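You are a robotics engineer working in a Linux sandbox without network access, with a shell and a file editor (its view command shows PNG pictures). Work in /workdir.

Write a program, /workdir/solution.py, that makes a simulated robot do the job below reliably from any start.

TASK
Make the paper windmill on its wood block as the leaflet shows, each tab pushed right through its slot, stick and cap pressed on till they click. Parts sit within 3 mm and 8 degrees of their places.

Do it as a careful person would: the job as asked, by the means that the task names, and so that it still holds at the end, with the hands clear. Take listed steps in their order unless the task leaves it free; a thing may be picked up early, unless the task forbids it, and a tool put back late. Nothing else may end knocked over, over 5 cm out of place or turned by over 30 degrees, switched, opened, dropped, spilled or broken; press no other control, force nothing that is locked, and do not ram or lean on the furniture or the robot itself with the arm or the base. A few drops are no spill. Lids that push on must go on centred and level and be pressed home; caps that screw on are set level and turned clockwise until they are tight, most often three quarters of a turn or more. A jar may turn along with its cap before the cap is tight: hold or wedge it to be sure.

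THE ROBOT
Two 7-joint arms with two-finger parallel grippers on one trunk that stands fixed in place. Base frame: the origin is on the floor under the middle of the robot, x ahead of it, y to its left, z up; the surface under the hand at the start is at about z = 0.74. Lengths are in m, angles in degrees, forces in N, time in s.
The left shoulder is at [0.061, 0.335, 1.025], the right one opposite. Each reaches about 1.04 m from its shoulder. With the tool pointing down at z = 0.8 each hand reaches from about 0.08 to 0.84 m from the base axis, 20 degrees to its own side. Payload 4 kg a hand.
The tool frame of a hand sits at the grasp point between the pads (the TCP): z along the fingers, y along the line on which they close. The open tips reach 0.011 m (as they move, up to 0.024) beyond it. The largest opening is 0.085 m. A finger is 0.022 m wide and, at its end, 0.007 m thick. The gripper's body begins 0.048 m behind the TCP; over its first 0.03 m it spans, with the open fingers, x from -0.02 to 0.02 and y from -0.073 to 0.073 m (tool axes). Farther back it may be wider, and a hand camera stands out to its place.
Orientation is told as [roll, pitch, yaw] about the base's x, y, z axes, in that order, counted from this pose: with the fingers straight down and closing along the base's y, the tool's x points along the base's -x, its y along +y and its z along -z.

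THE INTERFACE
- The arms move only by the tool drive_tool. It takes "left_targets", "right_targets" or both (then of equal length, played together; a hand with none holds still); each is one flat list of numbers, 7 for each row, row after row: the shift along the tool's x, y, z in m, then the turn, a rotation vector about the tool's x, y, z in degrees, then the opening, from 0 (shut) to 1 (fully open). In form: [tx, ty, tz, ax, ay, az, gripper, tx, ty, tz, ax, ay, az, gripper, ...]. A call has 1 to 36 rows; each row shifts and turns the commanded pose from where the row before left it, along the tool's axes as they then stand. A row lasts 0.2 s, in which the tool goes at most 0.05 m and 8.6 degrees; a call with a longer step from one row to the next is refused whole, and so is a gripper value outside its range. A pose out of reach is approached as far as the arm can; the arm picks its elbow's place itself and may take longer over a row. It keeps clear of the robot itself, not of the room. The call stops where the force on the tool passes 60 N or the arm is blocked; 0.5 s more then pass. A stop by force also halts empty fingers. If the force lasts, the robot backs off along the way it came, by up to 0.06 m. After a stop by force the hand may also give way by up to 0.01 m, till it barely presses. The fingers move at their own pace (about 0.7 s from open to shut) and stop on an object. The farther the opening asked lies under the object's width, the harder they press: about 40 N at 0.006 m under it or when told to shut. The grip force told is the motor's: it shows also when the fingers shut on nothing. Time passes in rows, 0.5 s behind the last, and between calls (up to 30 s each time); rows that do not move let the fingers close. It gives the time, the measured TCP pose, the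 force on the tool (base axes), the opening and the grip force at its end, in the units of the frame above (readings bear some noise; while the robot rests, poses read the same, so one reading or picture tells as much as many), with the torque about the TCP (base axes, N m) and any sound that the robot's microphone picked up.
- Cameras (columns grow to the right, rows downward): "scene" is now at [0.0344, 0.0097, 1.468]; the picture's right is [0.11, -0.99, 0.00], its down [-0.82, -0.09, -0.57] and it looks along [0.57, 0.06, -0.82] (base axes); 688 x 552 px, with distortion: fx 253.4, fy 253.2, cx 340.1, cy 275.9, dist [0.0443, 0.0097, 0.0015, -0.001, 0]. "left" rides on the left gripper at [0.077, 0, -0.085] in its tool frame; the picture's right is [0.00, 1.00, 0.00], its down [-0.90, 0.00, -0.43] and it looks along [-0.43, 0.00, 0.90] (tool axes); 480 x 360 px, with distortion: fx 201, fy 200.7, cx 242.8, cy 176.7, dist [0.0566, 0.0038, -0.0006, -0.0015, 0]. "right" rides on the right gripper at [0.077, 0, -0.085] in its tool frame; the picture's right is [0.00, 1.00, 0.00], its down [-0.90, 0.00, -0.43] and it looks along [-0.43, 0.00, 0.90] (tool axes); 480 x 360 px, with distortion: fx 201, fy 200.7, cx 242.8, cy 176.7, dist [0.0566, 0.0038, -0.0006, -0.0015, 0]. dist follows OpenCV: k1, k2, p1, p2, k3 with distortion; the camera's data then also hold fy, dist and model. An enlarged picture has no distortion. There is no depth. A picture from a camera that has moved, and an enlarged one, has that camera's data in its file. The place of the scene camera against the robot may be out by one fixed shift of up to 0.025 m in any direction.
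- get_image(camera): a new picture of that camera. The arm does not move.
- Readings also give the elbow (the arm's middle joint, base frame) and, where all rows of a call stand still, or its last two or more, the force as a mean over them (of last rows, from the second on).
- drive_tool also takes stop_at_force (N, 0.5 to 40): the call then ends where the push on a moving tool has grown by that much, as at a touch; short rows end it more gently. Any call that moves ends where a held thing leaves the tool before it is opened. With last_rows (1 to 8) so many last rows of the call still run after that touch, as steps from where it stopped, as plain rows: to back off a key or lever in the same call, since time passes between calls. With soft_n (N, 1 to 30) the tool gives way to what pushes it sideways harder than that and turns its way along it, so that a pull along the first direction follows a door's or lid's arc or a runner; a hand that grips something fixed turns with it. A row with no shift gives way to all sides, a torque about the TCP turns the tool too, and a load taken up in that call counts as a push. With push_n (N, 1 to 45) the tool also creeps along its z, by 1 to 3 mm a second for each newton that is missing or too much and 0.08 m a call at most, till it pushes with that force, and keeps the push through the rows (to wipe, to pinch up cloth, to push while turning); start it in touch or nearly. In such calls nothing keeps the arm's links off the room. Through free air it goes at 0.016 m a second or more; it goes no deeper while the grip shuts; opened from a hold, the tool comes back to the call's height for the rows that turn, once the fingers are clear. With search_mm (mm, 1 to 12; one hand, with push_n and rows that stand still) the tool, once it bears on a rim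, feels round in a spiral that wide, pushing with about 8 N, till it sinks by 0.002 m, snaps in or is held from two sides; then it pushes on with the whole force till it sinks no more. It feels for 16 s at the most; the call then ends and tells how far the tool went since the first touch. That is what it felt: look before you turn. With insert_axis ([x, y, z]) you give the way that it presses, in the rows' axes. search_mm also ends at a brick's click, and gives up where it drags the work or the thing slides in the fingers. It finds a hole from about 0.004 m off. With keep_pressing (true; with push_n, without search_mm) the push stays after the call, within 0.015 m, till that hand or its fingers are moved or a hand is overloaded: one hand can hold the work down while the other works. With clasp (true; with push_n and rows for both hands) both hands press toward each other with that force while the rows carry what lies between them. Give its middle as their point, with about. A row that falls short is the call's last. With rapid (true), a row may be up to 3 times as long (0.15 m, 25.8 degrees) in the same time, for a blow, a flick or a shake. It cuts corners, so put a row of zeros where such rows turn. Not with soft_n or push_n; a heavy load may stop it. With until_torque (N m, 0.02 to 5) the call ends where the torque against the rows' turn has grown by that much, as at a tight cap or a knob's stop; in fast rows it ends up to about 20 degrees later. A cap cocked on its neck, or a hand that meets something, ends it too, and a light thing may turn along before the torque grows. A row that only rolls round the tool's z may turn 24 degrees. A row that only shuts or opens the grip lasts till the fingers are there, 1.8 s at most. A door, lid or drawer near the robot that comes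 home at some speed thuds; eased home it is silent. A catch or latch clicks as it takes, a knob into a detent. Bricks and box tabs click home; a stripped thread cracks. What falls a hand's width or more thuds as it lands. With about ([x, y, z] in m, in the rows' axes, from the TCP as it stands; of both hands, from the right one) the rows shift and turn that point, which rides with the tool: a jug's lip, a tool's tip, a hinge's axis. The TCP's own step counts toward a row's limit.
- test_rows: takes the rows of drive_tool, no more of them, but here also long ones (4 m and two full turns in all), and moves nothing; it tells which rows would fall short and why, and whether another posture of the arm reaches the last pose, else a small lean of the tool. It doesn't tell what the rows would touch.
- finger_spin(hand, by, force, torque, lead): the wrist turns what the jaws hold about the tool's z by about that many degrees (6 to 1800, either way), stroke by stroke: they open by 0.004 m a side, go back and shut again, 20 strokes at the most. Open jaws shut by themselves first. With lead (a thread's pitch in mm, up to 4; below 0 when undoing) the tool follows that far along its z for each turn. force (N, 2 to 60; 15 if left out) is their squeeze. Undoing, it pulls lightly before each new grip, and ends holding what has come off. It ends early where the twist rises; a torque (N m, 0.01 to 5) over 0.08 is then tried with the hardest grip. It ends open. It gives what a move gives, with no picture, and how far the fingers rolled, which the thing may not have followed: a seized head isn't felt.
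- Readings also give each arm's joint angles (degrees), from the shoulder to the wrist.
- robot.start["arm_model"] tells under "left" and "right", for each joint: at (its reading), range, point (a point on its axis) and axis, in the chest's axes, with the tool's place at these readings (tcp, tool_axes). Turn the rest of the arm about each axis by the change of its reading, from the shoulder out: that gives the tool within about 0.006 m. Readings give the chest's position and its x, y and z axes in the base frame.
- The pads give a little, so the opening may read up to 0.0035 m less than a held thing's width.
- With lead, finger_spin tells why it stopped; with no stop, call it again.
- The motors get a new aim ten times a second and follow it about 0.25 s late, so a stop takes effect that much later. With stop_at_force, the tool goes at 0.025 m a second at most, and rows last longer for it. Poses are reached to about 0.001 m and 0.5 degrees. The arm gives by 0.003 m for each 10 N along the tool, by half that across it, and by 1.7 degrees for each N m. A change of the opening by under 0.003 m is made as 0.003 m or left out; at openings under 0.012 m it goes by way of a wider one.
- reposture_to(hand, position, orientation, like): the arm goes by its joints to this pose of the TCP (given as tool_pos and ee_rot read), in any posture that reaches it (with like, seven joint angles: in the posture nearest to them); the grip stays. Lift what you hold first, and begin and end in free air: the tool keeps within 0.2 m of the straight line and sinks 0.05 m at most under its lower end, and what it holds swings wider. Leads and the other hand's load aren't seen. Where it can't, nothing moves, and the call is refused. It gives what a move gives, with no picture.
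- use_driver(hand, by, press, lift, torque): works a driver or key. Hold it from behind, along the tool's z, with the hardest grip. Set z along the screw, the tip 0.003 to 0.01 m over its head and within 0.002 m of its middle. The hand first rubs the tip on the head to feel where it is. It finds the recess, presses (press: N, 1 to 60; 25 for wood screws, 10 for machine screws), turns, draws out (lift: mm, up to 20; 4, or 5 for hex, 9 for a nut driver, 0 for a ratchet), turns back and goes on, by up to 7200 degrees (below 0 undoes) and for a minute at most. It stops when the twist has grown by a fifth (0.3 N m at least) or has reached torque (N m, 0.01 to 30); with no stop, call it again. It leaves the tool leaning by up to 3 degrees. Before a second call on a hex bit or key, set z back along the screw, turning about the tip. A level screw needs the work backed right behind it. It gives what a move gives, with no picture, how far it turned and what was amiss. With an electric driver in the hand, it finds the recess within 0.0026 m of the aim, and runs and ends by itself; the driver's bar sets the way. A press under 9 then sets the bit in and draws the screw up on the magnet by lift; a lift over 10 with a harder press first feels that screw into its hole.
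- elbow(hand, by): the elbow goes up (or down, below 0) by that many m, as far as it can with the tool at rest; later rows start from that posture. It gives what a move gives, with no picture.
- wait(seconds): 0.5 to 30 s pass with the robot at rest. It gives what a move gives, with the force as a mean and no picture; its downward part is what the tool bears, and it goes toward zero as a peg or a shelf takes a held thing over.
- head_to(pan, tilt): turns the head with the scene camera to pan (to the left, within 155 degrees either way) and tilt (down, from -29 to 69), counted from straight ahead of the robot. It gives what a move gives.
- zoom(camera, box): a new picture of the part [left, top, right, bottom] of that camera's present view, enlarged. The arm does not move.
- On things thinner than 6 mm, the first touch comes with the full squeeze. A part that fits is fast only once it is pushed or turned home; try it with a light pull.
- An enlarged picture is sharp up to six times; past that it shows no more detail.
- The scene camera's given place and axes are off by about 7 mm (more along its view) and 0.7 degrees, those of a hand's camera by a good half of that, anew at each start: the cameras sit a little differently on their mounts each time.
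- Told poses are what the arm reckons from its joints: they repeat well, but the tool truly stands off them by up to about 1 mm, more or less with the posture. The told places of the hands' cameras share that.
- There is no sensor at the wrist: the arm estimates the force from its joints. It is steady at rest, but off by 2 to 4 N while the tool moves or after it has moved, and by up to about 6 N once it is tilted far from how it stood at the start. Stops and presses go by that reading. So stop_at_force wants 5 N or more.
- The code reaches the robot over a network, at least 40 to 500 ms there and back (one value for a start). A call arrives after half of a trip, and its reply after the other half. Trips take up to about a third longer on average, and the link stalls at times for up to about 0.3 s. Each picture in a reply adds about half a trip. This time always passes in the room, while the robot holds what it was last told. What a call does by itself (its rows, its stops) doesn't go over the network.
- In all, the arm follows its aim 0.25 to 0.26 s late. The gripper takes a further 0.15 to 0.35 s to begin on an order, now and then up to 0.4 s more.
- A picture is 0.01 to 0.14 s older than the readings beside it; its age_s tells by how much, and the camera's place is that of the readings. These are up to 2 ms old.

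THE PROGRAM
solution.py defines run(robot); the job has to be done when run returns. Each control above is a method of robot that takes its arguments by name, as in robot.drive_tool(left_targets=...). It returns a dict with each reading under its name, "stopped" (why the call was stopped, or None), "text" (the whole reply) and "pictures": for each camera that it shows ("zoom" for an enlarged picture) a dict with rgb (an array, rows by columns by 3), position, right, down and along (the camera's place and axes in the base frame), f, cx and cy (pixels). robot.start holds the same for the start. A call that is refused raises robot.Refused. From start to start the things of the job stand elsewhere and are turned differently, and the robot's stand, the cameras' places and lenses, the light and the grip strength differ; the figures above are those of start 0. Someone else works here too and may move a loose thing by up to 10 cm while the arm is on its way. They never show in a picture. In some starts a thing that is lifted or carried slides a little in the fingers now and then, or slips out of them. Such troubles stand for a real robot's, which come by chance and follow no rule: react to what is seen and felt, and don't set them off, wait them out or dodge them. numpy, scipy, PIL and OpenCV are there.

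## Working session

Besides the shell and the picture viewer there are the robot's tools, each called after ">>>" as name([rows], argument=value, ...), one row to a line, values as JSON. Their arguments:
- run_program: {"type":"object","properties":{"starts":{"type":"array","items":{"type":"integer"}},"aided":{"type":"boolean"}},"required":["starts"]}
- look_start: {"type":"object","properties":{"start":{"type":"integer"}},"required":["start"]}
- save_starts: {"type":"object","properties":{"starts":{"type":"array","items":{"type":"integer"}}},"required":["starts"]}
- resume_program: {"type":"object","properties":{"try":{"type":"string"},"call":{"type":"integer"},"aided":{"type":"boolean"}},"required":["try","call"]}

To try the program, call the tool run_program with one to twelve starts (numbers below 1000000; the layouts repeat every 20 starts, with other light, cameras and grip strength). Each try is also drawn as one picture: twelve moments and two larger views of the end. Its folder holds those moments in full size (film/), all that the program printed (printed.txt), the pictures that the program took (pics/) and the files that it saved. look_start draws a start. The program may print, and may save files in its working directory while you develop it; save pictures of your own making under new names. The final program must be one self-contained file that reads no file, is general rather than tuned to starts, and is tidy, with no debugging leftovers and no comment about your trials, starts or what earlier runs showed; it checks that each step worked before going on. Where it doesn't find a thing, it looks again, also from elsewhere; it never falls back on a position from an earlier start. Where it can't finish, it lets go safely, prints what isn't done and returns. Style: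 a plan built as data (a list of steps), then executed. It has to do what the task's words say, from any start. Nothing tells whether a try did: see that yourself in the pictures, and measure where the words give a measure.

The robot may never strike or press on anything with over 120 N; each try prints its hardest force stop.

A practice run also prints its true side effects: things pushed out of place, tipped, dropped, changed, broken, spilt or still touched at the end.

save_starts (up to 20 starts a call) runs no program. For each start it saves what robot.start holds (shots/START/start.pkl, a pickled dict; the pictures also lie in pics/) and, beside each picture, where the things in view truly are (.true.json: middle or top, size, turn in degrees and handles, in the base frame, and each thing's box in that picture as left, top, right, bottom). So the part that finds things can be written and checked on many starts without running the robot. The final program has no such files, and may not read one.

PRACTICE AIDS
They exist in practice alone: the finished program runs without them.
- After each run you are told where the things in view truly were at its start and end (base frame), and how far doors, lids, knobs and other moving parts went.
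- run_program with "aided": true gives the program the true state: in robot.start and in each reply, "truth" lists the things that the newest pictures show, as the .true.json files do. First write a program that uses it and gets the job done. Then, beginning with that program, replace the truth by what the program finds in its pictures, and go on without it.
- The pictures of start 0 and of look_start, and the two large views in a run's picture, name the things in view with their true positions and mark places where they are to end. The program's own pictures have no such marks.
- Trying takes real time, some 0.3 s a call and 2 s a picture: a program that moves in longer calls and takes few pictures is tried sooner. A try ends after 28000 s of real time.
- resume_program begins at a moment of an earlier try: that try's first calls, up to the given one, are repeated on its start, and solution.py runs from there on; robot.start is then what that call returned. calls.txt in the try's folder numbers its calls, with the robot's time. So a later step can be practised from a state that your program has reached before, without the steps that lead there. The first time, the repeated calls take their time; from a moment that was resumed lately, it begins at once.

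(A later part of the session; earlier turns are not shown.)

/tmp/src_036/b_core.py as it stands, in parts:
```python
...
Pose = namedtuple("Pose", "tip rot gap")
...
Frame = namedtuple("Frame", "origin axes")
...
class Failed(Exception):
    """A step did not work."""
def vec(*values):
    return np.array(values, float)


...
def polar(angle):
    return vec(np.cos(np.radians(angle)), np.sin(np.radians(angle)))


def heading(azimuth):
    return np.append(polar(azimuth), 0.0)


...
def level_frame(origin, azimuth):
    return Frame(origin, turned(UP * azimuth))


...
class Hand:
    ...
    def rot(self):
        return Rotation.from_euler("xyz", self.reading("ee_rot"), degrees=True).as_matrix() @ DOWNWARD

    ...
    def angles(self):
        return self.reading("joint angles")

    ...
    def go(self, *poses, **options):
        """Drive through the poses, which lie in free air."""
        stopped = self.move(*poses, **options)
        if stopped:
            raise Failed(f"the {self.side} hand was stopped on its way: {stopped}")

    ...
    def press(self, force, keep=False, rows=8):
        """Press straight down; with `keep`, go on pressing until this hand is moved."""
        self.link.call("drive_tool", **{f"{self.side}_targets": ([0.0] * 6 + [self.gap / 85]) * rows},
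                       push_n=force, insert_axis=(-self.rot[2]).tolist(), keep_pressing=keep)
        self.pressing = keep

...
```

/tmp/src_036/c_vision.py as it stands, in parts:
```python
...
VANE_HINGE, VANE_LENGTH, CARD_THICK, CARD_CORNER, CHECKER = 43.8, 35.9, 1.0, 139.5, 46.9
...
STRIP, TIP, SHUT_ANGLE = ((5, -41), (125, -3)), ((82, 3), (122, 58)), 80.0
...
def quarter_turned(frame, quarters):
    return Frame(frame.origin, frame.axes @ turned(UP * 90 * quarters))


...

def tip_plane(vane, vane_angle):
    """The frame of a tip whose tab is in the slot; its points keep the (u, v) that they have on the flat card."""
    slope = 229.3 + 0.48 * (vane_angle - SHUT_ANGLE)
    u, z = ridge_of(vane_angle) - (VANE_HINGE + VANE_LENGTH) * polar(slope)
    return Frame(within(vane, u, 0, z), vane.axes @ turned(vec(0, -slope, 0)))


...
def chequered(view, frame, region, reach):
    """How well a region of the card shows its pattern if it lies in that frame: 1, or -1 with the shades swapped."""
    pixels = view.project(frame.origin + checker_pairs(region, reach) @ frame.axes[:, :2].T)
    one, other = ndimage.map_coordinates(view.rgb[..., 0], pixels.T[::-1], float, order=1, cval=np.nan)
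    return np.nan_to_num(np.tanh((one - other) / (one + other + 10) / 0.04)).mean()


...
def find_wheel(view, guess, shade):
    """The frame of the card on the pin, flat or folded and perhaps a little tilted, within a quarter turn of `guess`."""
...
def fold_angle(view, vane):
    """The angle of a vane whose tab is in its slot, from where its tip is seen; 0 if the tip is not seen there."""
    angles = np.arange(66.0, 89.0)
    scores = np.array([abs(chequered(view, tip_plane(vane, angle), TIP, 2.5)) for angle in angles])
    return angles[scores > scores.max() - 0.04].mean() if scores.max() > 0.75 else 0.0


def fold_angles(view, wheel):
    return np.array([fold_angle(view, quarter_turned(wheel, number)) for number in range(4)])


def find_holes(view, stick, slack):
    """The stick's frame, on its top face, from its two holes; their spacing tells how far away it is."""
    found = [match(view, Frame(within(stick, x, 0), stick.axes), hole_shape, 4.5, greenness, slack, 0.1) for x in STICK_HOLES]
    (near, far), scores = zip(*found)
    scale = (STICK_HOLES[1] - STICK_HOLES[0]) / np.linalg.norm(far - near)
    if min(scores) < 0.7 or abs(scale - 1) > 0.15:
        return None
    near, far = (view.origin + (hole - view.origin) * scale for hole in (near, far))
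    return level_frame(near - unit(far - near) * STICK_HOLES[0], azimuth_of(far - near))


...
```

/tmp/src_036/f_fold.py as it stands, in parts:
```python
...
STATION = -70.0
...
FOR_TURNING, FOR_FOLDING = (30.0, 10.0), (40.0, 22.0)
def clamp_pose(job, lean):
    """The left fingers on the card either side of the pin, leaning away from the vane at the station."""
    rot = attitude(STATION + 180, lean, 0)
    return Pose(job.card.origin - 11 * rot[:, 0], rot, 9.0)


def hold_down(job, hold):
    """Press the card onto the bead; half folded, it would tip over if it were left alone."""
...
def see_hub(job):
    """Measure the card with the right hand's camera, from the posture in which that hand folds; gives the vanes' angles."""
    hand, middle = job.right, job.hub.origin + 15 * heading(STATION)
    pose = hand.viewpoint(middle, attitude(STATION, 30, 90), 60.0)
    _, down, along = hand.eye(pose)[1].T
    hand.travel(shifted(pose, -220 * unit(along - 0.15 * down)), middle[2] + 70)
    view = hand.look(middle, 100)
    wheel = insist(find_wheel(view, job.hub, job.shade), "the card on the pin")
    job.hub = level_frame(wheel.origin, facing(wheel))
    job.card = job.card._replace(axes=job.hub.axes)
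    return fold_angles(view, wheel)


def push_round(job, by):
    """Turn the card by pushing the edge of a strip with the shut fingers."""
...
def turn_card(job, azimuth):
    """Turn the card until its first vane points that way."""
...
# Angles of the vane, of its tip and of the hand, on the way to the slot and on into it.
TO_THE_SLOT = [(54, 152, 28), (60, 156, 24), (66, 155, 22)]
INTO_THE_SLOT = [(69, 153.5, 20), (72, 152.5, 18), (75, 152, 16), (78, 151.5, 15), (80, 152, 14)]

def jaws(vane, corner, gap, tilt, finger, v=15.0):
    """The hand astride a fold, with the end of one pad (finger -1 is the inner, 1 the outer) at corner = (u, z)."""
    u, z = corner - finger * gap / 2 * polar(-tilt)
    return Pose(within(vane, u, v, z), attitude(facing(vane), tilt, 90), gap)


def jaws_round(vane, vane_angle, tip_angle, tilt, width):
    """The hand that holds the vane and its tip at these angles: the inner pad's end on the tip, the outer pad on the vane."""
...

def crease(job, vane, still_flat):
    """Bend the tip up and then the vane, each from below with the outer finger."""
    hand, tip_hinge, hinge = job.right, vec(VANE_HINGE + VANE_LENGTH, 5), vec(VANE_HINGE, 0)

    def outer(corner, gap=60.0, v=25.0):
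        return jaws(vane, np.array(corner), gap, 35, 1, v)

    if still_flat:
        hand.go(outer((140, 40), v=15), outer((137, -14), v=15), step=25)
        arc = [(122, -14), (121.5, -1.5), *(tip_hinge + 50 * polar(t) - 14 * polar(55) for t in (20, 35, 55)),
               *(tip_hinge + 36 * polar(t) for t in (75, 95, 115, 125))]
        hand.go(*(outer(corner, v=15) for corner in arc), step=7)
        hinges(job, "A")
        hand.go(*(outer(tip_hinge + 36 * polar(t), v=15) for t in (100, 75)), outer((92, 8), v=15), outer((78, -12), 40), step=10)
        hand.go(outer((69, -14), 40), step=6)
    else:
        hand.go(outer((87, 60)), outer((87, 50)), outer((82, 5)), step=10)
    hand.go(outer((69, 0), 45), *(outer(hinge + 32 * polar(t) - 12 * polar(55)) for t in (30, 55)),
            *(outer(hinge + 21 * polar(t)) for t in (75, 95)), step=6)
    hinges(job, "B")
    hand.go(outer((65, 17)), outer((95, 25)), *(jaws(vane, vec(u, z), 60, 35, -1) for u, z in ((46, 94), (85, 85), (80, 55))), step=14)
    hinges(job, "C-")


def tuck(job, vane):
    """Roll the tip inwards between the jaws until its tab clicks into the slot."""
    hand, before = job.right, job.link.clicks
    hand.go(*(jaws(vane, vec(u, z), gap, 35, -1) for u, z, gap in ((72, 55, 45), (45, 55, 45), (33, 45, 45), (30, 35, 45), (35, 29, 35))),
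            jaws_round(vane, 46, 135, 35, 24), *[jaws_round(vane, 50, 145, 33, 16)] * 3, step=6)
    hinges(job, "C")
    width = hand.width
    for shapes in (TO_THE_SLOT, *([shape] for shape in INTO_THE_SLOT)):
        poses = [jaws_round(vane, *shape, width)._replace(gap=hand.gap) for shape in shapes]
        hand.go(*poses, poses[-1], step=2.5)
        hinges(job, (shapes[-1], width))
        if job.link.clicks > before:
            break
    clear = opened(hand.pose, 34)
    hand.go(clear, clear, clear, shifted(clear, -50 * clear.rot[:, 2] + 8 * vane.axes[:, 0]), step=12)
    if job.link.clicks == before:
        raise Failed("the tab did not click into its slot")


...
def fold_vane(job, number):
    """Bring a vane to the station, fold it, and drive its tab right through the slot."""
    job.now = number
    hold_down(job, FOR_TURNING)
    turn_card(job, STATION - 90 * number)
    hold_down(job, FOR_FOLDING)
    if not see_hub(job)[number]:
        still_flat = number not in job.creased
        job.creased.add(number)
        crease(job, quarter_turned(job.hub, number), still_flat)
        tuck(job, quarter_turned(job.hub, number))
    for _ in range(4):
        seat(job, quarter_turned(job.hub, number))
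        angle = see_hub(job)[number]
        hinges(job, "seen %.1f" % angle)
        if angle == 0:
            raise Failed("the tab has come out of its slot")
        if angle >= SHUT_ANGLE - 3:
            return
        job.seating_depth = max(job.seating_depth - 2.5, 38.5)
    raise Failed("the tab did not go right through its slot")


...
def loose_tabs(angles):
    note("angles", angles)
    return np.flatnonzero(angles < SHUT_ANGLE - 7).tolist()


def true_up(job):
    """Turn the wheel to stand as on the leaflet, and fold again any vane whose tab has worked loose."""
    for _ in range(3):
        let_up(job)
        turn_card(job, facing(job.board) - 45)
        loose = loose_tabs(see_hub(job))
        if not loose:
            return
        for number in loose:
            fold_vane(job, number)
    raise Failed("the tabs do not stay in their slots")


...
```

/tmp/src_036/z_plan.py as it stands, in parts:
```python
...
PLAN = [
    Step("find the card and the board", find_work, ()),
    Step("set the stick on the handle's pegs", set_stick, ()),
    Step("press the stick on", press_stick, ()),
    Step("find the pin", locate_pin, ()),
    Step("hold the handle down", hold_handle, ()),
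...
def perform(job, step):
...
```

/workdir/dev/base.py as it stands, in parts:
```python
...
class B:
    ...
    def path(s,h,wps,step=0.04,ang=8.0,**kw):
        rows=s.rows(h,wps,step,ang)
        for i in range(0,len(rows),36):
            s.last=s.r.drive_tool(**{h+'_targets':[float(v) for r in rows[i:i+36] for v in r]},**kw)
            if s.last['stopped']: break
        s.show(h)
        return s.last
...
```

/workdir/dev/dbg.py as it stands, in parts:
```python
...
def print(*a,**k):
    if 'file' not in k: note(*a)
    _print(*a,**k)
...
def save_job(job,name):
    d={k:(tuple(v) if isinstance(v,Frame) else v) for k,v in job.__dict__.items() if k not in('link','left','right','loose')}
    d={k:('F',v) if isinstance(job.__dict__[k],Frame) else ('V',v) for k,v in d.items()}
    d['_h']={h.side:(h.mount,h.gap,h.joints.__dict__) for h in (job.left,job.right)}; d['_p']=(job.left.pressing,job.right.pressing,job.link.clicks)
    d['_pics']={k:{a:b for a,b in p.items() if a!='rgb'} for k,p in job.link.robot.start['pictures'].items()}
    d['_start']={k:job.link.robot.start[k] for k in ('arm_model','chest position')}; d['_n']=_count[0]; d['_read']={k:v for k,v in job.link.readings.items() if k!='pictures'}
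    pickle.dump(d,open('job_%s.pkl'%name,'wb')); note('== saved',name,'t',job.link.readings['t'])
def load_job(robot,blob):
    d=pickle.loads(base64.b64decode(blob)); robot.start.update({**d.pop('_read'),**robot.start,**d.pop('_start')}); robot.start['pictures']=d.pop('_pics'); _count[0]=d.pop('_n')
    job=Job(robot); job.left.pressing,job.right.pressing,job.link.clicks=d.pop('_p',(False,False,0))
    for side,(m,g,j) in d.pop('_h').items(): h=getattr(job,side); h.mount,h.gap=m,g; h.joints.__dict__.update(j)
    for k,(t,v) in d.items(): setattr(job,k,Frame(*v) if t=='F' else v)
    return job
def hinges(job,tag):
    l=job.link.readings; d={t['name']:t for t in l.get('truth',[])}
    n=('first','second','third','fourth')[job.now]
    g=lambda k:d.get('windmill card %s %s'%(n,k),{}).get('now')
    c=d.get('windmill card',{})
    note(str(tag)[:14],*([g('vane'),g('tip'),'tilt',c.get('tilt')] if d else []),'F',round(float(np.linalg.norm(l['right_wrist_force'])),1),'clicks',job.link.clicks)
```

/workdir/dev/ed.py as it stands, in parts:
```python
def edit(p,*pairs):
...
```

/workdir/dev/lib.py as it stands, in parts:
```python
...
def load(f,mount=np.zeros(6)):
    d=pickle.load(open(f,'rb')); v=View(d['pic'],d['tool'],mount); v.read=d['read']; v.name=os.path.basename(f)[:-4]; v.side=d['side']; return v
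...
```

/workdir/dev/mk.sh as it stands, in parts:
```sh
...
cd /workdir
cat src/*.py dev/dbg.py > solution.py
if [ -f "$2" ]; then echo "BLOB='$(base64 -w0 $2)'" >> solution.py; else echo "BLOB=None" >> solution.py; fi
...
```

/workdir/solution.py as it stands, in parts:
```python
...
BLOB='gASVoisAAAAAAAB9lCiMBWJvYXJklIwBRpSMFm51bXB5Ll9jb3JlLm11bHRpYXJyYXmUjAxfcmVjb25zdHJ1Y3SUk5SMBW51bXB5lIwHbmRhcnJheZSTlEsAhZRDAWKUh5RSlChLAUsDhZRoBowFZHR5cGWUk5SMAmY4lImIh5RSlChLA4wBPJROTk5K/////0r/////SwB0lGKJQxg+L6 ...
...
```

View /tmp/m2.png

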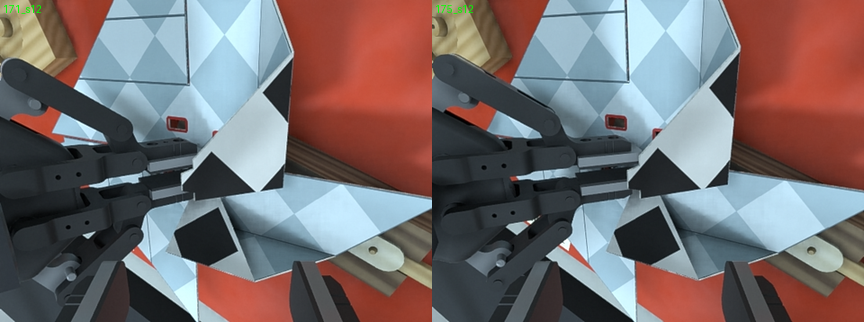

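```bash
cd /workdir; cat dev/ed.py; python3 - <<'E'
import sys; sys.path.insert(0,'dev')
from ed import edit
edit('src/c_vision.py',
('''def tip_plane(vane, vane_angle):
    """The frame of a tip whose tab is in the slot; its points keep the (u, v) that they have on the flat card."""
    slope = 229.3 + 0.48 * (vane_angle - SHUT_ANGLE)
''','''def tip_plane(vane, vane_angle, tip_angle):
    """The frame of a tip with both hinges at these angles; its points keep the (u, v) that they have on the flat card."""
    slope = vane_angle + tip_angle
'''),
('''    scores = np.array([abs(chequered(view, tip_plane(vane, angle), TIP, 2.5)) for angle in angles])
''','''    scores = np.array([abs(chequered(view, tip_plane(vane, a, 149.3 - 0.52 * (a - SHUT_ANGLE)), TIP, 2.5)) for a in angles])
'''),
('''def find_holes(''','''def stands_creased(view, vane):
    """Whether the vane and its tip both stand up, ready to be rolled into the slot."""
    best = max((abs(chequered(view, tip_plane(vane, *angles), TIP, 4)), angles) for angles in product(range(34, 62, 2), range(40, 112, 3)))
    note("creased", *best)
    return best[0] > 0.75


def find_holes('''))
edit('src/f_fold.py',
('''    return Pose(job.card.origin - 11 * rot[:, 0], rot, 9.0)''','''    return Pose(job.card.origin - 2.5 * heading(STATION) - 11 * rot[:, 0], rot, 9.0)'''),
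('''"""The left fingers on the card either side of the pin, leaning away from the vane at the station."""''','''"""The left fingers on the card either side of the pin, leaning back to leave the way to the slot free."""'''),
('''from the posture in which that hand folds; gives the vanes' angles."""''','''from the posture in which that hand folds."""'''),
('''    return fold_angles(view, wheel)


def push_round''','''    return view, wheel


def see_vane(job, number):
    view, wheel = see_hub(job)
    return view, quarter_turned(wheel, number)


def push_round'''),
('''TO_THE_SLOT = [(54, 152, 28), (60, 156, 24), (66, 155, 22)]
INTO_THE_SLOT = [(69, 153.5, 20), (72, 152.5, 18), (75, 152, 16), (78, 151.5, 15), (80, 152, 14)]''',
'''TO_THE_SLOT = [(48, 153, 31), (54, 157, 28), (60, 158, 24), (66, 157.5, 22)]
INTO_THE_SLOT = [(69, 156, 20), (72, 154.5, 18), (75, 153.5, 16), (78, 153, 15), (80, 153, 14), (82, 153, 13)]'''),
(('def crease(job','def tuck(job'),'''def flatten(job, vane):
    """Smooth out a vane whose creases have gone wrong."""
    job.right.go(*(jaws(vane, vec(u, z), 0, 30, 0, 30) for u, z in ((35, 105), (35, 60), (72, 4), (112, 4), (112, 50))), step=8)


def crease(job, vane):
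    """Bend the tip up and then the vane, each from below with the outer finger."""
    hand, tip_hinge, hinge = job.right, vec(VANE_HINGE + VANE_LENGTH, 5), vec(VANE_HINGE, 0)

    def outer(v, *corners):
        return [jaws(vane, np.array(corner), 60, 35, 1, v) for corner in corners]

    hand.go(*outer(15, (140, 40), (137, -14)), step=25)
    hand.go(*outer(15, (122, -14), (121.5, -1.5), *(tip_hinge + 50 * polar(t) - 14 * polar(55) for t in (20, 35, 55)),
                   *(tip_hinge + 36 * polar(t) for t in (75, 95, 115, 125))), step=7)
    hinges(job, "A")
    # For the vane the hand moves aside, so that the raised tab passes by the gripper's body.
    hand.go(*outer(15, *(tip_hinge + 36 * polar(t) for t in (100, 75))), *outer(25, (94, 10)), *outer(36, (83, -7)), step=10)
    hand.go(*outer(36, (72, -7), (69, 0), *(hinge + 32 * polar(t) - 12 * polar(55) for t in (30, 55)),
                   *(hinge + 21 * polar(t) for t in (75, 95))), step=6)
    hinges(job, "B")
    hand.go(*outer(36, (65, 17), (95, 25), (95, 65)), step=14)
    hinges(job, "C-")


'''),
('''    hand.go(*(jaws(vane, vec(u, z), gap, 35, -1) for u, z, gap in ((72, 55, 45), (45, 55, 45), (33, 45, 45), (30, 35, 45), (35, 29, 35))),
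            jaws_round(vane, 46, 135, 35, 24), *[jaws_round(vane, 50, 145, 33, 16)] * 3, step=6)
''','''    hand.go(*(jaws(vane, vec(u, z), 60, 35, -1) for u, z in ((85, 90), (80, 55))), step=14)
    hand.go(*(jaws(vane, vec(u, z), gap, 35, -1) for u, z, gap in ((72, 55, 45), (45, 55, 45), (33, 45, 45), (30, 35, 45), (35, 29, 35))),
            jaws_round(vane, 44, 135, 35, 24), *[jaws_round(vane, 44, 147, 33, 14)] * 3, step=6)
'''),
('''    if not see_hub(job)[number]:
        still_flat = number not in job.creased
        job.creased.add(number)
        crease(job, quarter_turned(job.hub, number), still_flat)
        tuck(job, quarter_turned(job.hub, number))
''','''    seen = see_vane(job, number)
    if not fold_angle(*seen):
        if not stands_creased(*seen):
            if number in job.creased:
                flatten(job, quarter_turned(job.hub, number))
            job.creased.add(number)
            crease(job, quarter_turned(job.hub, number))
            if not stands_creased(*see_vane(job, number)):
                raise Failed("the creases did not take")
        tuck(job, quarter_turned(job.hub, number))
'''),
('''        angle = see_hub(job)[number]
''','''        angle = fold_angle(*see_vane(job, number))
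'''))
edit('src/z_plan.py',('loose = loose_tabs(see_hub(job))','loose = loose_tabs(fold_angles(*see_hub(job)))'))
E
cat > /tmp/w2.py <<'E'
exec(open('/workdir/dev/lib.py').read())
import time
def note(*a): print('   ',*a) if a[0]=='creased' else None
for run,tags in (('036_start34',('152','171','175','190')),('036_start40',('172','176','192','214')),('036_start39',('141','157'))):
    J=pickle.load(open(f'/workdir/runs/{run}/job_s11.pkl','rb')); hub=Frame(*J['hub'][1]); hub=level_frame(hub.origin,-160)
    for t in tags:
        v=load(glob.glob(f'/workdir/runs/{run}/v/{t}_*')[0],J['_h']['right'][0]); w=find_wheel(v,hub,J['shade'][1])
        d={x['name']:x for x in v.read['truth']}; t0=time.time()
        print(run,t,[d.get('windmill card second '+k,{}).get('now') for k in('vane','tip')],stands_creased(v,quarter_turned(w,1)),fold_angle(v,quarter_turned(w,1)),round(time.time()-t0,2))
E
python3 /tmp/w2.py
```

```text
def edit(p,*pairs):
    s=open(p).read()
    for a,b in pairs:
        if isinstance(a,tuple):
            i=s.index(a[0]); j=s.index(a[1],i) if a[1] else len(s); s=s[:i]+b+s[j:]
        else:
            assert s.count(a)==1,(p,a,s.count(a)); s=s.replace(a,b)
    open(p,'w').write(s)
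    creased 0.4870033047158716 (58, 67)
036_start34 152 [-0.0, -0.0] False 0.0 0.14
    creased 0.9999999999999875 (42, 82)
036_start34 171 [44.0, 85.8] True 0.0 0.03
    creased 0.9999999999999907 (40, 91)
036_start34 175 [43.9, 85.8] True 0.0 0.03
    creased 0.7588609849527064 (36, 58)
036_start34 190 [78.0, 151.4] True 77.0 0.03
    creased 0.6451790162832269 (36, 64)
036_start40 172 [47.3, 6.4] False 0.0 0.03
    creased 0.6712196082494162 (34, 73)
036_start40 176 [46.9, 6.2] False 0.0 0.03
    creased 0.399485595943548 (38, 94)
036_start40 192 [-12.9, 63.9] False 0.0 0.03
    creased 0.4136649927553917 (58, 64)
036_start40 214 [-12.6, 55.3] False 0.0 0.04
    creased 0.42681064039826294 (58, 64)
036_start39 141 [-0.1, -0.0] False 0.0 0.03
    creased 0.7057184674682927 (38, 58)
036_start39 157 [81.3, 148.8] False 81.5 0.03Traceback (most recent call last):
  File "<stdin>", line 93, in <module>
  File "/workdir/dev/ed.py", line 7, in edit
    assert s.count(a)==1,(p,a,s.count(a)); s=s.replace(a,b)
           ^^^^^^^^^^^^^
AssertionError: ('src/z_plan.py', 'loose = loose_tabs(see_hub(job))', 0)
```

```bash
cd /workdir; python3 - <<'E'
import sys; sys.path.insert(0,'dev')
from ed import edit
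edit('src/f_fold.py',('loose = loose_tabs(see_hub(job))','loose = loose_tabs(fold_angles(*see_hub(job)))'))
edit('src/c_vision.py',('return best[0] > 0.75','return best[0] > 0.9'))
edit('src/b_core.py',('''insert_axis=(-self.rot[2]).tolist(), keep_pressing=keep)''','''insert_axis=(-self.rot[2]).tolist())'''))
edit('dev/dbg.py',("'clicks',job.link.clicks)","'clicks',job.link.clicks,'L',l['left_wrist_force'])"))
E
cat > dev/x6.py <<'E'
import traceback
def run(robot):
    job=load_job(robot,BLOB); TAG[0]='x'
    try:
        perform(job,PLAN[12]); save_job(job,'s12')
        job.now=2; hold_down(job,FOR_TURNING); turn_card(job,STATION-180); hold_down(job,FOR_FOLDING); see_hub(job)
        vane=quarter_turned(job.hub,2); hinge=vec(VANE_HINGE,0); job.creased.add(2)
        o=lambda *cs:[jaws(vane,np.array(c),60,35,1,15) for c in cs]
        job.right.go(*o((140,40),(137,-14)),step=25)
        job.right.go(*o((80,-14)),*[jaws(vane,hinge+40*polar(t),60,35,1,15) for t in (0,15,30,45)],step=6); hinges(job,'bad')
        job.right.go(*o((100,5),(150,5),(150,110)),step=12); hinges(job,'bad')
        perform(job,PLAN[13]); perform(job,PLAN[14])
    except Exception: print(traceback.format_exc()[-700:])
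E
dev/mk.sh dev/x6.py runs/036_start39/job_s11.pkl
```

```text
(no output)
```

>>> resume_program(try="036_start39", call=128, aided=true)

```text
start 39: the program ran to its end; ended at 602 s after 115 calls; force stops 0; side effects: pw wheel is still touched; picture: runs/039_start39/film.png
truly, at the start (base frame, m): hub bead middle [0.614, 0.177, 0.757], turned 45.0 degrees; hub bead middle [0.613, 0.354, 0.757], turned -97.0 degrees; windmill card middle [0.475, 0.065, 0.776], turned -45.0 degrees; pinned stick middle [0.477, 0.23, 0.781], turned 0.0 degrees; pin cap middle [0.598, 0.292, 0.76], turned 45.0 degrees; windmill card fourth tip middle [0.421, -0.021, 0.776], turned to -0.0 degrees (shut 149.0, open 0.0); windmill card fourth vane middle [0.461, -0.007, 0.776], turned to -0.0 degrees (shut 80.0, open 0.0); windmill card third vane middle [0.403, 0.079, 0.776], turned to -0.0 degrees (shut 80.0, open 0.0); windmill card third tip middle [0.389, 0.119, 0.776], turned to -0.0 degrees (shut 149.0, open 0.0); windmill card second tip middle [0.529, 0.151, 0.776], turned to -0.0 degrees (shut 149.0, open 0.0); paper windmill board middle [0.475, -0.055, 0.765], turned -90.0 degrees; windmill card second vane middle [0.489, 0.137, 0.776], turned to -0.0 degrees (shut 80.0, open 0.0); windmill card first vane middle [0.547, 0.051, 0.776], turned to -0.0 degrees (shut 80.0, open 0.0); windmill card first tip middle [0.561, 0.011, 0.776], turned to -0.0 degrees (shut 149.0, open 0.0)
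truly, at the end (base frame, m): hub bead middle [0.474, -0.176, 0.798], turned -173.0 degrees; hub bead middle [0.613, 0.354, 0.757], turned -97.0 degrees; windmill card middle [0.474, -0.176, 0.805], turned 21.0 degrees; pinned stick middle [0.475, -0.237, 0.809], turned -90.0 degrees; pin cap middle [0.598, 0.292, 0.76], turned 45.0 degrees; windmill card second tip middle [0.439, -0.147, 0.825], turned to 150.1 degrees (shut 149.0, open 0.0); windmill card first tip middle [0.502, -0.14, 0.826], turned to 148.9 degrees (shut 149.0, open 0.0); windmill card third tip middle [0.446, -0.211, 0.826], turned to 151.0 degrees (shut 149.0, open 0.0); windmill card fourth tip middle [0.509, -0.204, 0.827], turned to 151.4 degrees (shut 149.0, open 0.0); windmill card second vane middle [0.419, -0.145, 0.82], turned to 76.3 degrees (shut 80.0, open 0.0); windmill card first vane middle [0.504, -0.12, 0.821], turned to 77.6 degrees (shut 80.0, open 0.0); windmill card third vane middle [0.444, -0.231, 0.823], turned to 77.5 degrees (shut 80.0, open 0.0); windmill card fourth vane middle [0.529, -0.205, 0.823], turned to 78.0 degrees (shut 80.0, open 0.0); paper windmill board middle [0.475, -0.055, 0.765], turned -90.0 degrees; bamboo handle middle [0.475, -0.349, 0.791], turned -90.0 degrees; paper windmill leaflet middle [0.853, -0.152, 0.873], turned -96.0 degrees
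truly, parts that move: windmill card fourth tip turns from 149 (shut) to 0 (open) degrees: -0 at the start, -0.5 to 154.9 on the way, 151.4 at the end; windmill card fourth vane turns from 80 (shut) to 0 (open) degrees: -0 at the start, -0.2 to 83.3 on the way, 78 at the end; windmill card third vane turns from 80 (shut) to 0 (open) degrees: -0 at the start, -0.1 to 88.7 on the way, 77.5 at the end; windmill card third tip turns from 149 (shut) to 0 (open) degrees: -0 at the start, -0 to 155.3 on the way, 151 at the end; windmill card second tip turns from 149 (shut) to 0 (open) degrees: -0 at the start, -0 to 154.8 on the way, 150.1 at the end; windmill card second vane turns from 80 (shut) to 0 (open) degrees: -0 at the start, -0.1 to 86.9 on the way, 76.3 at the end; windmill card first vane turns from 80 (shut) to 0 (open) degrees: -0 at the start, -0 to 93.9 on the way, 77.6 at the end; windmill card first tip turns from 149 (shut) to 0 (open) degrees: -0 at the start, -0 to 152.8 on the way, 148.9 at the end
```

```bash
cd /workdir; cut -c1-130 runs/039_start39/notes.txt
```

```text
#130 clamp [ 0.23 -0.91 -1.34] [0.6 0.5 9.5] 8.8
#131 wheel [-1.72  1.38 -1.07 -0.53 -0.12] 0.65
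#131 to turn -90.07
#137 wheel [  0.05   1.17  -0.6   -0.54 -44.1 ] 0.63
#137 to turn -0.93
#139 clamp [-0.29 -1.62 -1.48] [-0.2  1.4 23.7] 8.8
#141 wheel [ 0.12 -1.45 -0.41 -0.92  0.14] 0.65
#141 creased 0.43 (36, 55)
#143 A 8.1 112.7 tilt 1 F 2.4 clicks 2 L [-1.3, -0.1, 23.2]
#145 B 86.9 57.1 tilt 3 F 4.8 clicks 2 L [-1.3, 0.3, 23.7]
#146 C- 42.5 57.1 tilt 1 F 4.0 clicks 2 L [-0.2, -0.3, 24.1]
#148 wheel [-0.22 -0.17 -0.33 -1.24  0.44] 0.56
#148 creased 1.0 (40, 58)
#150 C 45.6 138.9 tilt 1 F 3.1 clicks 2 L [0.4, 0.0, 22.8]
#151 ((66, 157.5, 2 67.2 154.8 tilt 1 F 2.1 clicks 2 L [-0.3, 0.0, 23.3]
#152 ((69, 156, 20) 68.2 154.5 tilt 1 F 3.3 clicks 2 L [0.0, -0.4, 22.4]
#153 ((72, 154.5, 1 69.0 154.2 tilt 2 F 2.6 clicks 2 L [-0.3, 0.3, 23.0]
#154 ((75, 153.5, 1 70.4 153.8 tilt 2 F 1.3 clicks 3 L [-0.2, 1.0, 24.5]
#158 seat 46.0 71.0 153.6 tilt 0 F 0.9 clicks 3 L [-0.6, 0.8, 23.6]
#158    at [45.71 21.44 31.74] [-0.58 -0.1  -0.7 ] [-0.6  0.8 23.6]
#161 wheel [-0.1  -0.2  -0.36 -0.69  0.2 ] 0.59
#161 seen 70.5 70.9 153.6 tilt 1 F 3.5 clicks 3 L [0.1, 0.4, 23.5]
#164 seat 43.5 77.9 151.5 tilt 1 F 4.5 clicks 3 L [-0.6, 3.3, 23.9]
#164    at [46.95 23.61 33.35] [3.41 1.55 2.4 ] [-0.6  3.3 23.9]
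#167 wheel [ 0.34  0.43 -0.54 -0.49  0.47] 0.58
#167 seen 77.0 77.9 151.5 tilt 1 F 3.6 clicks 3 L [-0.1, 1.0, 22.8]
#167 == saved s12 t 397.2
#169 clamp [-0.76 -0.65 -1.42] [ 1.8 -3.2  9.7] 8.8
#170 wheel [-0.72  1.97 -0.59 -0.48 -0.22] 0.56
#170 to turn -91.97
#176 wheel [  0.01  -0.63  -2.34  -0.13 -46.14] 0.6
#176 to turn 0.14
#178 clamp [ 0.59  0.   -1.73] [-1.5  1.3 21. ] 8.8
#179 wheel [ 2.12 -1.71 -1.82 -0.47 -0.51] 0.61
#181 bad 38.2 34.5 tilt 3 F 3.7 clicks 3 L [-1.2, 2.4, 23.0]
#182 bad 16.2 24.5 tilt 2 F 3.6 clicks 3 L [-0.7, 1.7, 22.9]
#184 clamp [-0.77  0.59 -1.42] [ 0.5  0.2 10.6] 8.8
#186 wheel [-1.88  1.02 -2.07 -0.42  1.34] 0.6
#186 to turn -0.7
#188 clamp [ 0.31 -0.39 -1.73] [-1.3  3.5 22.1] 8.8
#190 wheel [ 1.95 -1.38 -1.82 -0.93 -0.54] 0.58
#190 creased 0.68 (60, 61)
#193 A 19.4 107.5 tilt 2 F 2.6 clicks 3 L [-0.3, 2.0, 22.0]
#195 B 88.7 54.8 tilt 3 F 4.0 clicks 3 L [-0.5, 2.3, 22.4]
#196 C- 43.8 54.8 tilt 2 F 3.1 clicks 3 L [0.0, 1.6, 22.2]
#198 wheel [ 0.29  0.11 -1.68 -0.64  0.16] 0.56
#198 creased 1.0 (40, 61)
#200 C 45.9 141.5 tilt 1 F 2.7 clicks 3 L [0.1, 1.5, 22.4]
#201 ((66, 157.5, 2 65.6 155.3 tilt 1 F 3.3 clicks 3 L [0.2, 1.5, 22.8]
#202 ((69, 156, 20) 68.2 154.5 tilt 1 F 2.9 clicks 3 L [-0.1, 1.7, 22.0]
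#203 ((72, 154.5, 1 68.7 154.3 tilt 3 F 3.5 clicks 3 L [-0.2, 2.3, 22.5]
#204 ((75, 153.5, 1 70.4 153.8 tilt 3 F 2.8 clicks 4 L [-0.5, 2.7, 22.9]
#208 seat 43.5 78.1 151.5 tilt 1 F 6.1 clicks 4 L [-1.6, 3.7, 24.3]
#208    at [46.9  22.86 33.87] [3.96 2.05 4.1 ] [-1.6  3.7 24.3]
#211 wheel [-0.22  0.02 -1.99 -0.39  0.6 ] 0.54
#211 seen 77.0 78.1 151.4 tilt 2 F 3.9 clicks 4 L [-0.8, 2.6, 22.9]
#213 clamp [-0.62  0.21 -1.38] [ 0.3 -0.2 10.7] 8.8
#214 wheel [-1.42  0.79 -1.51 -0.88 -0.28] 0.55
#214 to turn -90.63
#220 wheel [ -0.93   0.24  -2.13  -0.43 -44.73] 0.58
#220 to turn -0.58
#222 clamp [ 0.31 -0.76 -1.68] [-0.8  2.7 21.7] 8.8
#223 wheel [ 0.92 -1.24 -1.6  -0.31 -0.01] 0.6
#223 creased 0.38 (50, 82)
#225 A 9.1 113.3 tilt 3 F 2.5 clicks 4 L [-0.8, 1.8, 22.1]
#227 B 83.3 57.1 tilt 4 F 2.2 clicks 4 L [-1.6, 2.9, 22.7]
#228 C- 40.8 57.1 tilt 2 F 4.1 clicks 4 L [-0.8, 1.7, 22.3]
#230 wheel [-0.34 -0.07 -1.06 -0.63  0.21] 0.54
#230 creased 1.0 (38, 61)
#232 C 44.4 141.6 tilt 1 F 3.3 clicks 4 L [-0.7, 1.6, 20.9]
#233 ((66, 157.5, 2 67.1 154.9 tilt 0 F 2.2 clicks 4 L [-0.2, 0.9, 21.4]
#234 ((69, 156, 20) 67.7 154.7 tilt 1 F 2.5 clicks 4 L [-0.9, 2.9, 23.2]
#235 ((72, 154.5, 1 68.7 154.3 tilt 2 F 3.2 clicks 4 L [-0.7, 2.5, 21.9]
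#236 ((75, 153.5, 1 70.4 153.8 tilt 3 F 1.9 clicks 5 L [-0.9, 2.8, 22.1]
#240 seat 43.5 78.0 151.5 tilt 1 F 4.8 clicks 5 L [-1.1, 4.2, 23.3]
#240    at [47.45 22.79 33.6 ] [1.74 2.33 3.8 ] [-1.1  4.2 23.3]
#243 wheel [-0.35  0.02 -1.33 -0.46  0.5 ] 0.52
#243 seen 77.5 78.0 151.4 tilt 1 F 3.6 clicks 5 L [0.5, 1.0, 21.4]
```

```bash
cd /workdir; grep -E '^(15[4-9]|16[0-5]) ' runs/039_start39/log.txt | cut -c1-200; for s in 32 33 34 35 36 37 38 39 40 41 42 43; do echo -n "$s: "; grep -E '^#[0-9]+ seat ' runs/036_start$s/notes.txt | awk '{printf "%s:%s(F%d) ", $3,$4,$9}'; echo; done
```

```text
154 x 367.4 r 2 [ 503.6 -212.7  838.6] [-15.9, 0.2, -158.5] w 0.0153 F [-0.6, -1.1, -0.1] J [ 20  38  24  99 -36  57  44] E [ 311 -247 1352]  heard: click
155 x 370.5 r 8 [ 511.  -232.4  886. ] [-15.8, 0.3, -158.5] w 0.034 F [-0.2, 2.1, -1.9] J [ 18  35  25  95 -32  64  42] E [ 292 -260 1369] 
156 x 372.9 r 6 [ 525.8 -248.1  886.3] [-45.2, -0.1, -158.4] w 0.0 F [-0.3, 3.9, -1.3] J [ -4  49  16  81 -45  88  56] E [ 379 -357 1298] 
157 x 375.4 r 4 [ 523.1 -241.5  864. ] [-45.2, -0.1, -158.3] w 0.0 F [0.2, 2.0, -3.5] J [ -4  51  15  82 -46  85  58] E [ 386 -355 1289] 
158 x 378.7 r 11 [ 516.2 -226.5  856.6] [-44.7, -0.3, -158.3] w 0.0 F [-0.3, 0.5, -0.7] J [ -2  50  15  85 -46  83  58] E [ 385 -347 1292] 
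159 x 381.1 r 7 [ 524.2 -246.1  892.2] [-45.1, -0.1, -158.7] w 0.0 F [-0.1, 2.2, -1.9] J [ -4  48  15  81 -45  88  56] E [ 374 -358 1304] 
160 x 383.3 r 5 [ 482.5 -251.   913.2] [-30.1, 0.1, -160.3] w 0.0598 F [-0.8, 3.0, -1.6] J [  6  34  22  95 -38  75  52] E [ 299 -312 1371] 
162 x 387.7 r 4 [ 525.5 -249.2  887.1] [-44.8, -0.1, -158.0] w 0.0 F [0.3, 2.2, -2.5] J [ -4  49  16  80 -44  88  56] E [ 378 -357 1299] 
163 x 389.5 r 4 [ 522.2 -240.7  863. ] [-45.3, 0.1, -158.4] w 0.0 F [1.3, 1.1, -2.2] J [ -4  51  15  83 -46  85  58] E [ 386 -357 1290] 
164 x 392.9 r 12 [ 518.5 -226.9  858.3] [-44.4, 0.3, -158.3] w 0.0 F [2.7, -2.6, 2.4] J [ -2  50  16  85 -47  83  58] E [ 384 -344 1293] 
165 x 395.2 r 6 [ 522.5 -243.1  888.5] [-45.2, -0.4, -158.3] w 0.0 F [-0.5, 1.2, -3.4] J [ -3  49  16  81 -45  88  56] E [ 377 -354 1301] 
32: 46.0:77.2(F9) 43.5:78.1(F11) 41.0:82.6(F13) 41.0:73.1(F9) 38.5:80.4(F9) 38.5:83.2(F14) 38.5:78.0(F10) 38.5:82.5(F9) 38.5:84.8(F14) 38.5:84.7(F15) 38.5:84.9(F14) 38.5:84.8(F15) 
33: 46.0:72.7(F7) 43.5:78.1(F11) 43.5:78.1(F5) 43.5:76.9(F6) 41.0:78.1(F7) 41.0:78.2(F11) 41.0:80.1(F11) 41.0:80.2(F9) 41.0:79.3(F8) 41.0:79.7(F12) 
34: 46.0:77.3(F6) 43.5:78.1(F7) 43.5:78.0(F11) 43.5:79.1(F7) 43.5:78.1(F9) 43.5:80.0(F7) 43.5:80.0(F6) 43.5:80.3(F9) 43.5:79.5(F8) 
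35: 46.0:75.5(F7) 43.5:78.3(F10) 43.5:78.0(F9) 43.5:78.1(F10) 41.0:83.0(F14) 41.0:83.8(F11) 41.0:84.7(F10) 41.0:84.7(F13) 41.0:83.6(F13) 41.0:84.1(F11) 
36: 46.0:78.1(F6) 46.0:70.9(F5) 43.5:77.3(F3) 41.0:80.2(F10) 41.0:84.5(F10) 41.0:78.4(F10) 41.0:80.0(F11) 41.0:82.1(F10) 41.0:84.6(F10) 41.0:84.8(F9) 
37: 46.0:77.3(F4) 46.0:76.3(F5) 43.5:78.1(F10) 43.5:78.1(F9) 43.5:81.5(F7) 43.5:79.7(F7) 43.5:80.3(F6) 43.5:79.5(F8) 43.5:82.8(F8) 
38: 46.0:71.2(F1) 43.5:78.0(F7) 43.5:79.4(F6) 43.5:78.1(F10) 43.5:78.1(F10) 43.5:79.9(F6) 43.5:81.6(F5) 43.5:79.6(F10) 43.5:83.0(F7) 43.5:82.3(F2) 
39: 46.0:79.6(F3) 46.0:81.2(F1) 46.0:77.0(F2) 46.0:73.3(F3) 43.5:78.1(F6) 43.5:81.4(F3) 43.5:82.5(F4) 43.5:81.2(F5) 43.5:79.8(F4) 
40: 46.0:74.9(F5) 43.5:78.0(F7) 
41: 46.0:75.7(F9) 43.5:78.2(F11) 43.5:80.5(F10) 43.5:78.1(F12) 43.5:78.2(F12) 43.5:82.8(F8) 43.5:82.1(F8) 43.5:79.4(F11) 43.5:79.8(F10) 
42: 46.0:77.5(F7) 43.5:78.1(F9) 43.5:71.8(F3) 41.0:73.8(F6) 38.5:82.2(F5) 38.5:84.8(F11) 38.5:84.7(F11) 38.5:84.9(F13) 38.5:83.2(F13) 38.5:84.3(F12) 38.5:84.4(F9) 
43: 46.0:77.8(F6) 46.0:70.7(F5) 43.5:78.0(F9) 43.5:78.1(F10) 43.5:78.0(F9) 43.5:79.8(F9) 43.5:80.3(F9) 43.5:79.5(F9) 43.5:79.7(F9) 
```

```bash
cd /workdir; python3 - <<'E'
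import pickle,glob,numpy as np,re
for s in range(32,44):
    J=pickle.load(open(f'runs/036_start{s}/job_s10.pkl','rb'))
    n=open(f'runs/036_start{s}/notes.txt').read()
    cl=[float(x.split()[-1]) for x in re.findall(r'clamp \[([^\]]*)\]',n)]
    seats=re.findall(r'seat ([\d.]+) ([\d.]+)',n)
    print(s,'board %.1f card %.1f hub %.1f touch %.1f'%(J['board'][1][0][2],J['card'][1][0][2],J['hub'][1][0][2],J['handle_height'][1]-11*np.sin(np.radians(20))+15.3),'clamp %.1f'%(J['card'][1][0][2]+np.median(cl)),'mount',J['_h']['right'][0].round(1),seats[-1])
E
```

```text
32 board 776.2 card 806.5 hub 806.4 touch 805.6 clamp 805.5 mount [ 0.6  4.7 -2.  -0.2 -0.1 -0.3] ('38.5', '84.8')
33 board 776.6 card 806.9 hub 806.1 touch 806.0 clamp 805.5 mount [-5.3  3.7  1.6  0.3  0.4  0.6] ('41.0', '79.7')
34 board 776.5 card 806.8 hub 807.4 touch 805.7 clamp 805.7 mount [ 2.6  3.1 -3.5  0.3 -0.   0.1] ('43.5', '79.5')
35 board 777.3 card 807.6 hub 806.9 touch 805.6 clamp 806.1 mount [-7.2 -3.   1.4  0.3  0.  -0.5] ('41.0', '84.1')
36 board 776.4 card 806.7 hub 806.9 touch 805.2 clamp 805.4 mount [-1.2  1.7 -3.   0.  -0.2  0.4] ('41.0', '84.8')
37 board 777.1 card 807.4 hub 806.5 touch 805.4 clamp 804.8 mount [ 1.5 -1.6  2.9  0.2 -0.2  0.1] ('43.5', '82.8')
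38 board 776.4 card 806.7 hub 807.0 touch 805.9 clamp 804.9 mount [-1.9  0.6 -1.1 -0.3  0.2 -0.5] ('43.5', '82.3')
39 board 776.6 card 806.9 hub 807.6 touch 805.5 clamp 805.4 mount [ 3.5  1.5 -4.5 -0.  -0.3 -0. ] ('43.5', '79.8')
40 board 776.3 card 806.6 hub 807.1 touch 805.8 clamp 805.2 mount [ 1.5  0.8 -6.9  0.3  0.5  0.1] ('43.5', '78.0')
41 board 776.7 card 807.0 hub 806.5 touch 805.7 clamp 804.9 mount [-1.1  3.9  6.8 -0.1 -0.1  0.4] ('43.5', '79.8')
42 board 776.5 card 806.8 hub 807.3 touch 805.6 clamp 805.3 mount [ 5.3  0.8 -8.2  0.3 -0.   0.1] ('38.5', '84.4')
43 board 776.6 card 806.9 hub 806.8 touch 806.2 clamp 805.5 mount [-2.7 -0.1 -2.7  0.6 -0.5  0.2] ('43.5', '79.7')
```

```bash
cd /workdir; cat /tmp/t4.py; python3 /tmp/t4.py 036_start42 | awk 'NR%2==0' | cut -c1-150 | tail -26; python3 /tmp/t4.py 036_start35 | awk 'NR%3==0' | cut -c1-150 | tail -14
```

```text
exec(open('/workdir/dev/lib.py').read())
last=-99
for f in sorted(glob.glob(f'runs/{sys.argv[1]}/v/*.pkl')):
    v=load(f); d={t['name']:t for t in v.read.get('truth',[])}
    if v.read['t']-last<35: continue
    last=v.read['t']; o=[]
    for n in ('first','second','third','fourth'):
        a,b=(d.get('windmill card %s %s'%(n,k),{}).get('now') for k in('vane','tip'))
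        o.append('%5.1f/%5.1f d%4.1f'%(a,b,0.5-35.9*np.sin(np.radians(a))-50.3*np.sin(np.radians(a+b))) if a and b and a>30 else ' '*17)
    print(v.name,v.read['t'],' | '.join(o))
021_s1 39.8                   |                   |                   |                  
075_s7 126.0                   |                   |                   |                  
132_s11 234.2  77.5/151.6 d 3.5 |                   |                   |                  
167_s12 312.1  77.6/151.1 d 3.2 |  71.8/152.8 d 1.7 |                   |                  
208_s13 402.6  77.0/150.7 d 2.7 |  81.6/147.8 d 3.2 |  84.6/146.2 d 3.7 |                  
257_s15 510.4  84.6/146.2 d 3.7 |  80.9/147.6 d 2.7 |  84.0/146.4 d 3.6 |  84.4/146.3 d 3.7
294_s17 587.6  84.2/146.3 d 3.6 |  82.9/147.1 d 3.4 |  84.3/146.4 d 3.7 |  84.0/146.4 d 3.6
330_s22 662.2  83.9/146.4 d 3.5 |  82.5/147.0 d 3.2 |  84.0/146.4 d 3.6 |  84.2/146.3 d 3.6
040_s3 76.7                   |                   |                   |                  
099_s10 194.1                   |                   |                   |                  
149_s12 314.5  78.1/151.1 d 3.4 |                   |                   |                  
216_s14 476.8  77.0/150.4 d 2.5 |  77.2/150.7 d 2.8 |  82.8/147.4 d 3.5 |                  
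272_s16 607.4  84.4/146.3 d 3.7 |  84.6/146.2 d 3.7 |  82.0/147.2 d 3.0 |  83.3/146.7 d 3.4
328_s21 734.4  83.8/146.5 d 3.5 |  84.0/146.4 d 3.6 |  83.1/146.7 d 3.3 |  84.0/146.4 d 3.6
```

```bash
cd /workdir; cat runs/036_start*/notes.txt | grep -E '^#[0-9]+ seen ' | awk '{k=int($4); n[k]++; s[k]+=$3-$4; if(!(k in mn)||$3-$4<mn[k])mn[k]=$3-$4; if(!(k in mx)||$3-$4>mx[k])mx[k]=$3-$4} END{for(k in n) printf "%d n%d mean %.1f [%.1f %.1f]\n",k,n[k],s[k]/n[k],mn[k],mx[k]}' | sort -n; for s in 32 33 34 35 36 37 38 39 41 42 43; do echo $s $(grep -E 'angles|unloaded|let up' runs/036_start$s/notes.txt | cut -d' ' -f2-); done; awk '/saved s21/,0' runs/036_start39/notes.txt | cut -c1-140
```

```text
70 n2 mean -0.3 [-0.4 -0.2]
71 n2 mean -0.5 [-0.7 -0.3]
72 n2 mean 0.6 [0.2 1.1]
73 n3 mean -0.2 [-0.6 0.2]
74 n1 mean -0.4 [-0.4 -0.4]
75 n2 mean -0.6 [-0.7 -0.6]
76 n3 mean 0.0 [-0.9 1.4]
77 n7 mean -1.0 [-1.8 -0.1]
78 n28 mean -0.8 [-1.6 0.4]
79 n15 mean -0.4 [-1.6 0.6]
80 n10 mean -0.2 [-0.7 0.2]
81 n5 mean -0.1 [-0.2 0.1]
82 n8 mean -0.1 [-0.6 0.7]
83 n6 mean 0.5 [-0.2 1.5]
84 n15 mean 0.5 [-0.1 1.4]
32 unloaded [0.04 1.95 0.93] [ 0.3 -4. 1.6] let up [-9.66 28.95 35.74] angles [85.5 84.5 82.5 84. ] angles [83.5 83.5 83.5 83.5]
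33 unloaded [-1.4 1.73 0.33] [ 3.5 -1.7 1.9] let up [-10.7 28.84 35.34] angles [79.5 79. 76.5 78. ] angles [79. 78. 77. 78.5]
34 unloaded [0.12 2.15 0.97] [-1. 2.2 1.5] let up [-10.08 28.76 35.68] angles [79.5 79. 77. 78.5] angles [77. 77.5 79.5 78.5]
35 unloaded [-0.8 0.88 -0.72] [ 0.1 -5.6 1.7] let up [-11.39 28.35 33.91] angles [84.5 83.5 80.5 84. ] angles [83.5 83.5 82. 83. ]
36 unloaded [-4.38 1.33 0.68] [ 1.7 -0.6 1.4] let up [-12.46 28.35 36.09] angles [79.5 80.5 81.5 85. ] angles [78.5 80.5 83. 83.5]
37 unloaded [-2.41 0.78 -1.53] [ 1.3 0.1 -0.8] let up [-12.11 28.59 32.88] angles [79. 79. 76.5 82. ] angles [77.5 79.5 78.5 81.5]
38 unloaded [-1.37 1.16 -0.85] [-0.6 -0.8 1.2] let up [-11.56 28.73 32.48] angles [78.5 79.5 80. 82. ] angles [77.5 78.5 81. 81.5]
39 unloaded [-0.27 1.13 -0.66] [ 0.6 -0.7 1. ] let up [-9.97 28.24 33.55] angles [81.5 81.5 78. 79.5] angles [79.5 80.5 79.5 78.5]
41 unloaded [-2.14 1.36 0.54] [-1.7 -0.3 3.5] let up [-11.74 28.17 35.35] angles [82. 81. 76.5 78.5] angles [82. 81.5 77.5 77.5]
42 unloaded [-2.48 1.32 -0.42] [-1.1 1.1 0.5] let up [-12.18 28.22 34.29] angles [85. 82.5 82. 84. ] angles [84. 81.5 82.5 83. ]
43 unloaded [-1.39 1.48 0.01] [2. 0.4 0.8] let up [-11.44 28.47 35.65] angles [79. 79. 76.5 78.5] angles [78. 78. 77.5 78.5]
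#325 == saved s21 t 815.0
#333 take [ 0.63 -0.18 -0.07] 17.7
#337 held [-1.48 -2.31  0.  ] 255.76
#339 entered 0.63 [-0.39 -0.14 -4.37] [-0.8  0.  -0.4]
#340 down False [-0.39 -0.17  0.76] [-0.1  0.8  1.3] 5
#343 on pin [(array([ 0.06, -0.47,  0.  ]), np.float64(252.92000000000002))]
#343 == saved s22 t 855.9
#351 Trying to put the cap on the pin: the cap was not found.
#360 take [-0.66 -0.02 -0.2 ] 16.0
#364 held [-0.56 -1.86  0.  ] 176.81
#366 entered 0.04 [-0.04  0.49 -4.96] [-0.8 -0.7  0.4]
#367 down False [0.4  0.3  2.24] [-0.5  0.2  0.9] 5
#370 on pin [(array([0.65, 0.31, 0.  ]), np.float64(191.68))]
#370 == saved s23 t 915.9
#373 press 5 [0.97 0.1  0.54] [-2.5  2.2  8.7] 6
#374 pressed [ 0.97  0.44 30.62]
#374 == saved s24 t 925.0
#375 == saved s25 t 927.3
#377 wheel [ 1.29 -0.36  0.33 -0.47 -0.38] 0.74
#377 angles [79.5 80.5 79.5 78.5]
#377 on pin [(array([-0.42,  0.14,  0.  ]), np.float64(172.20000000000002))]
#380 == saved s26 t 941.2
#380 FINISHED
```

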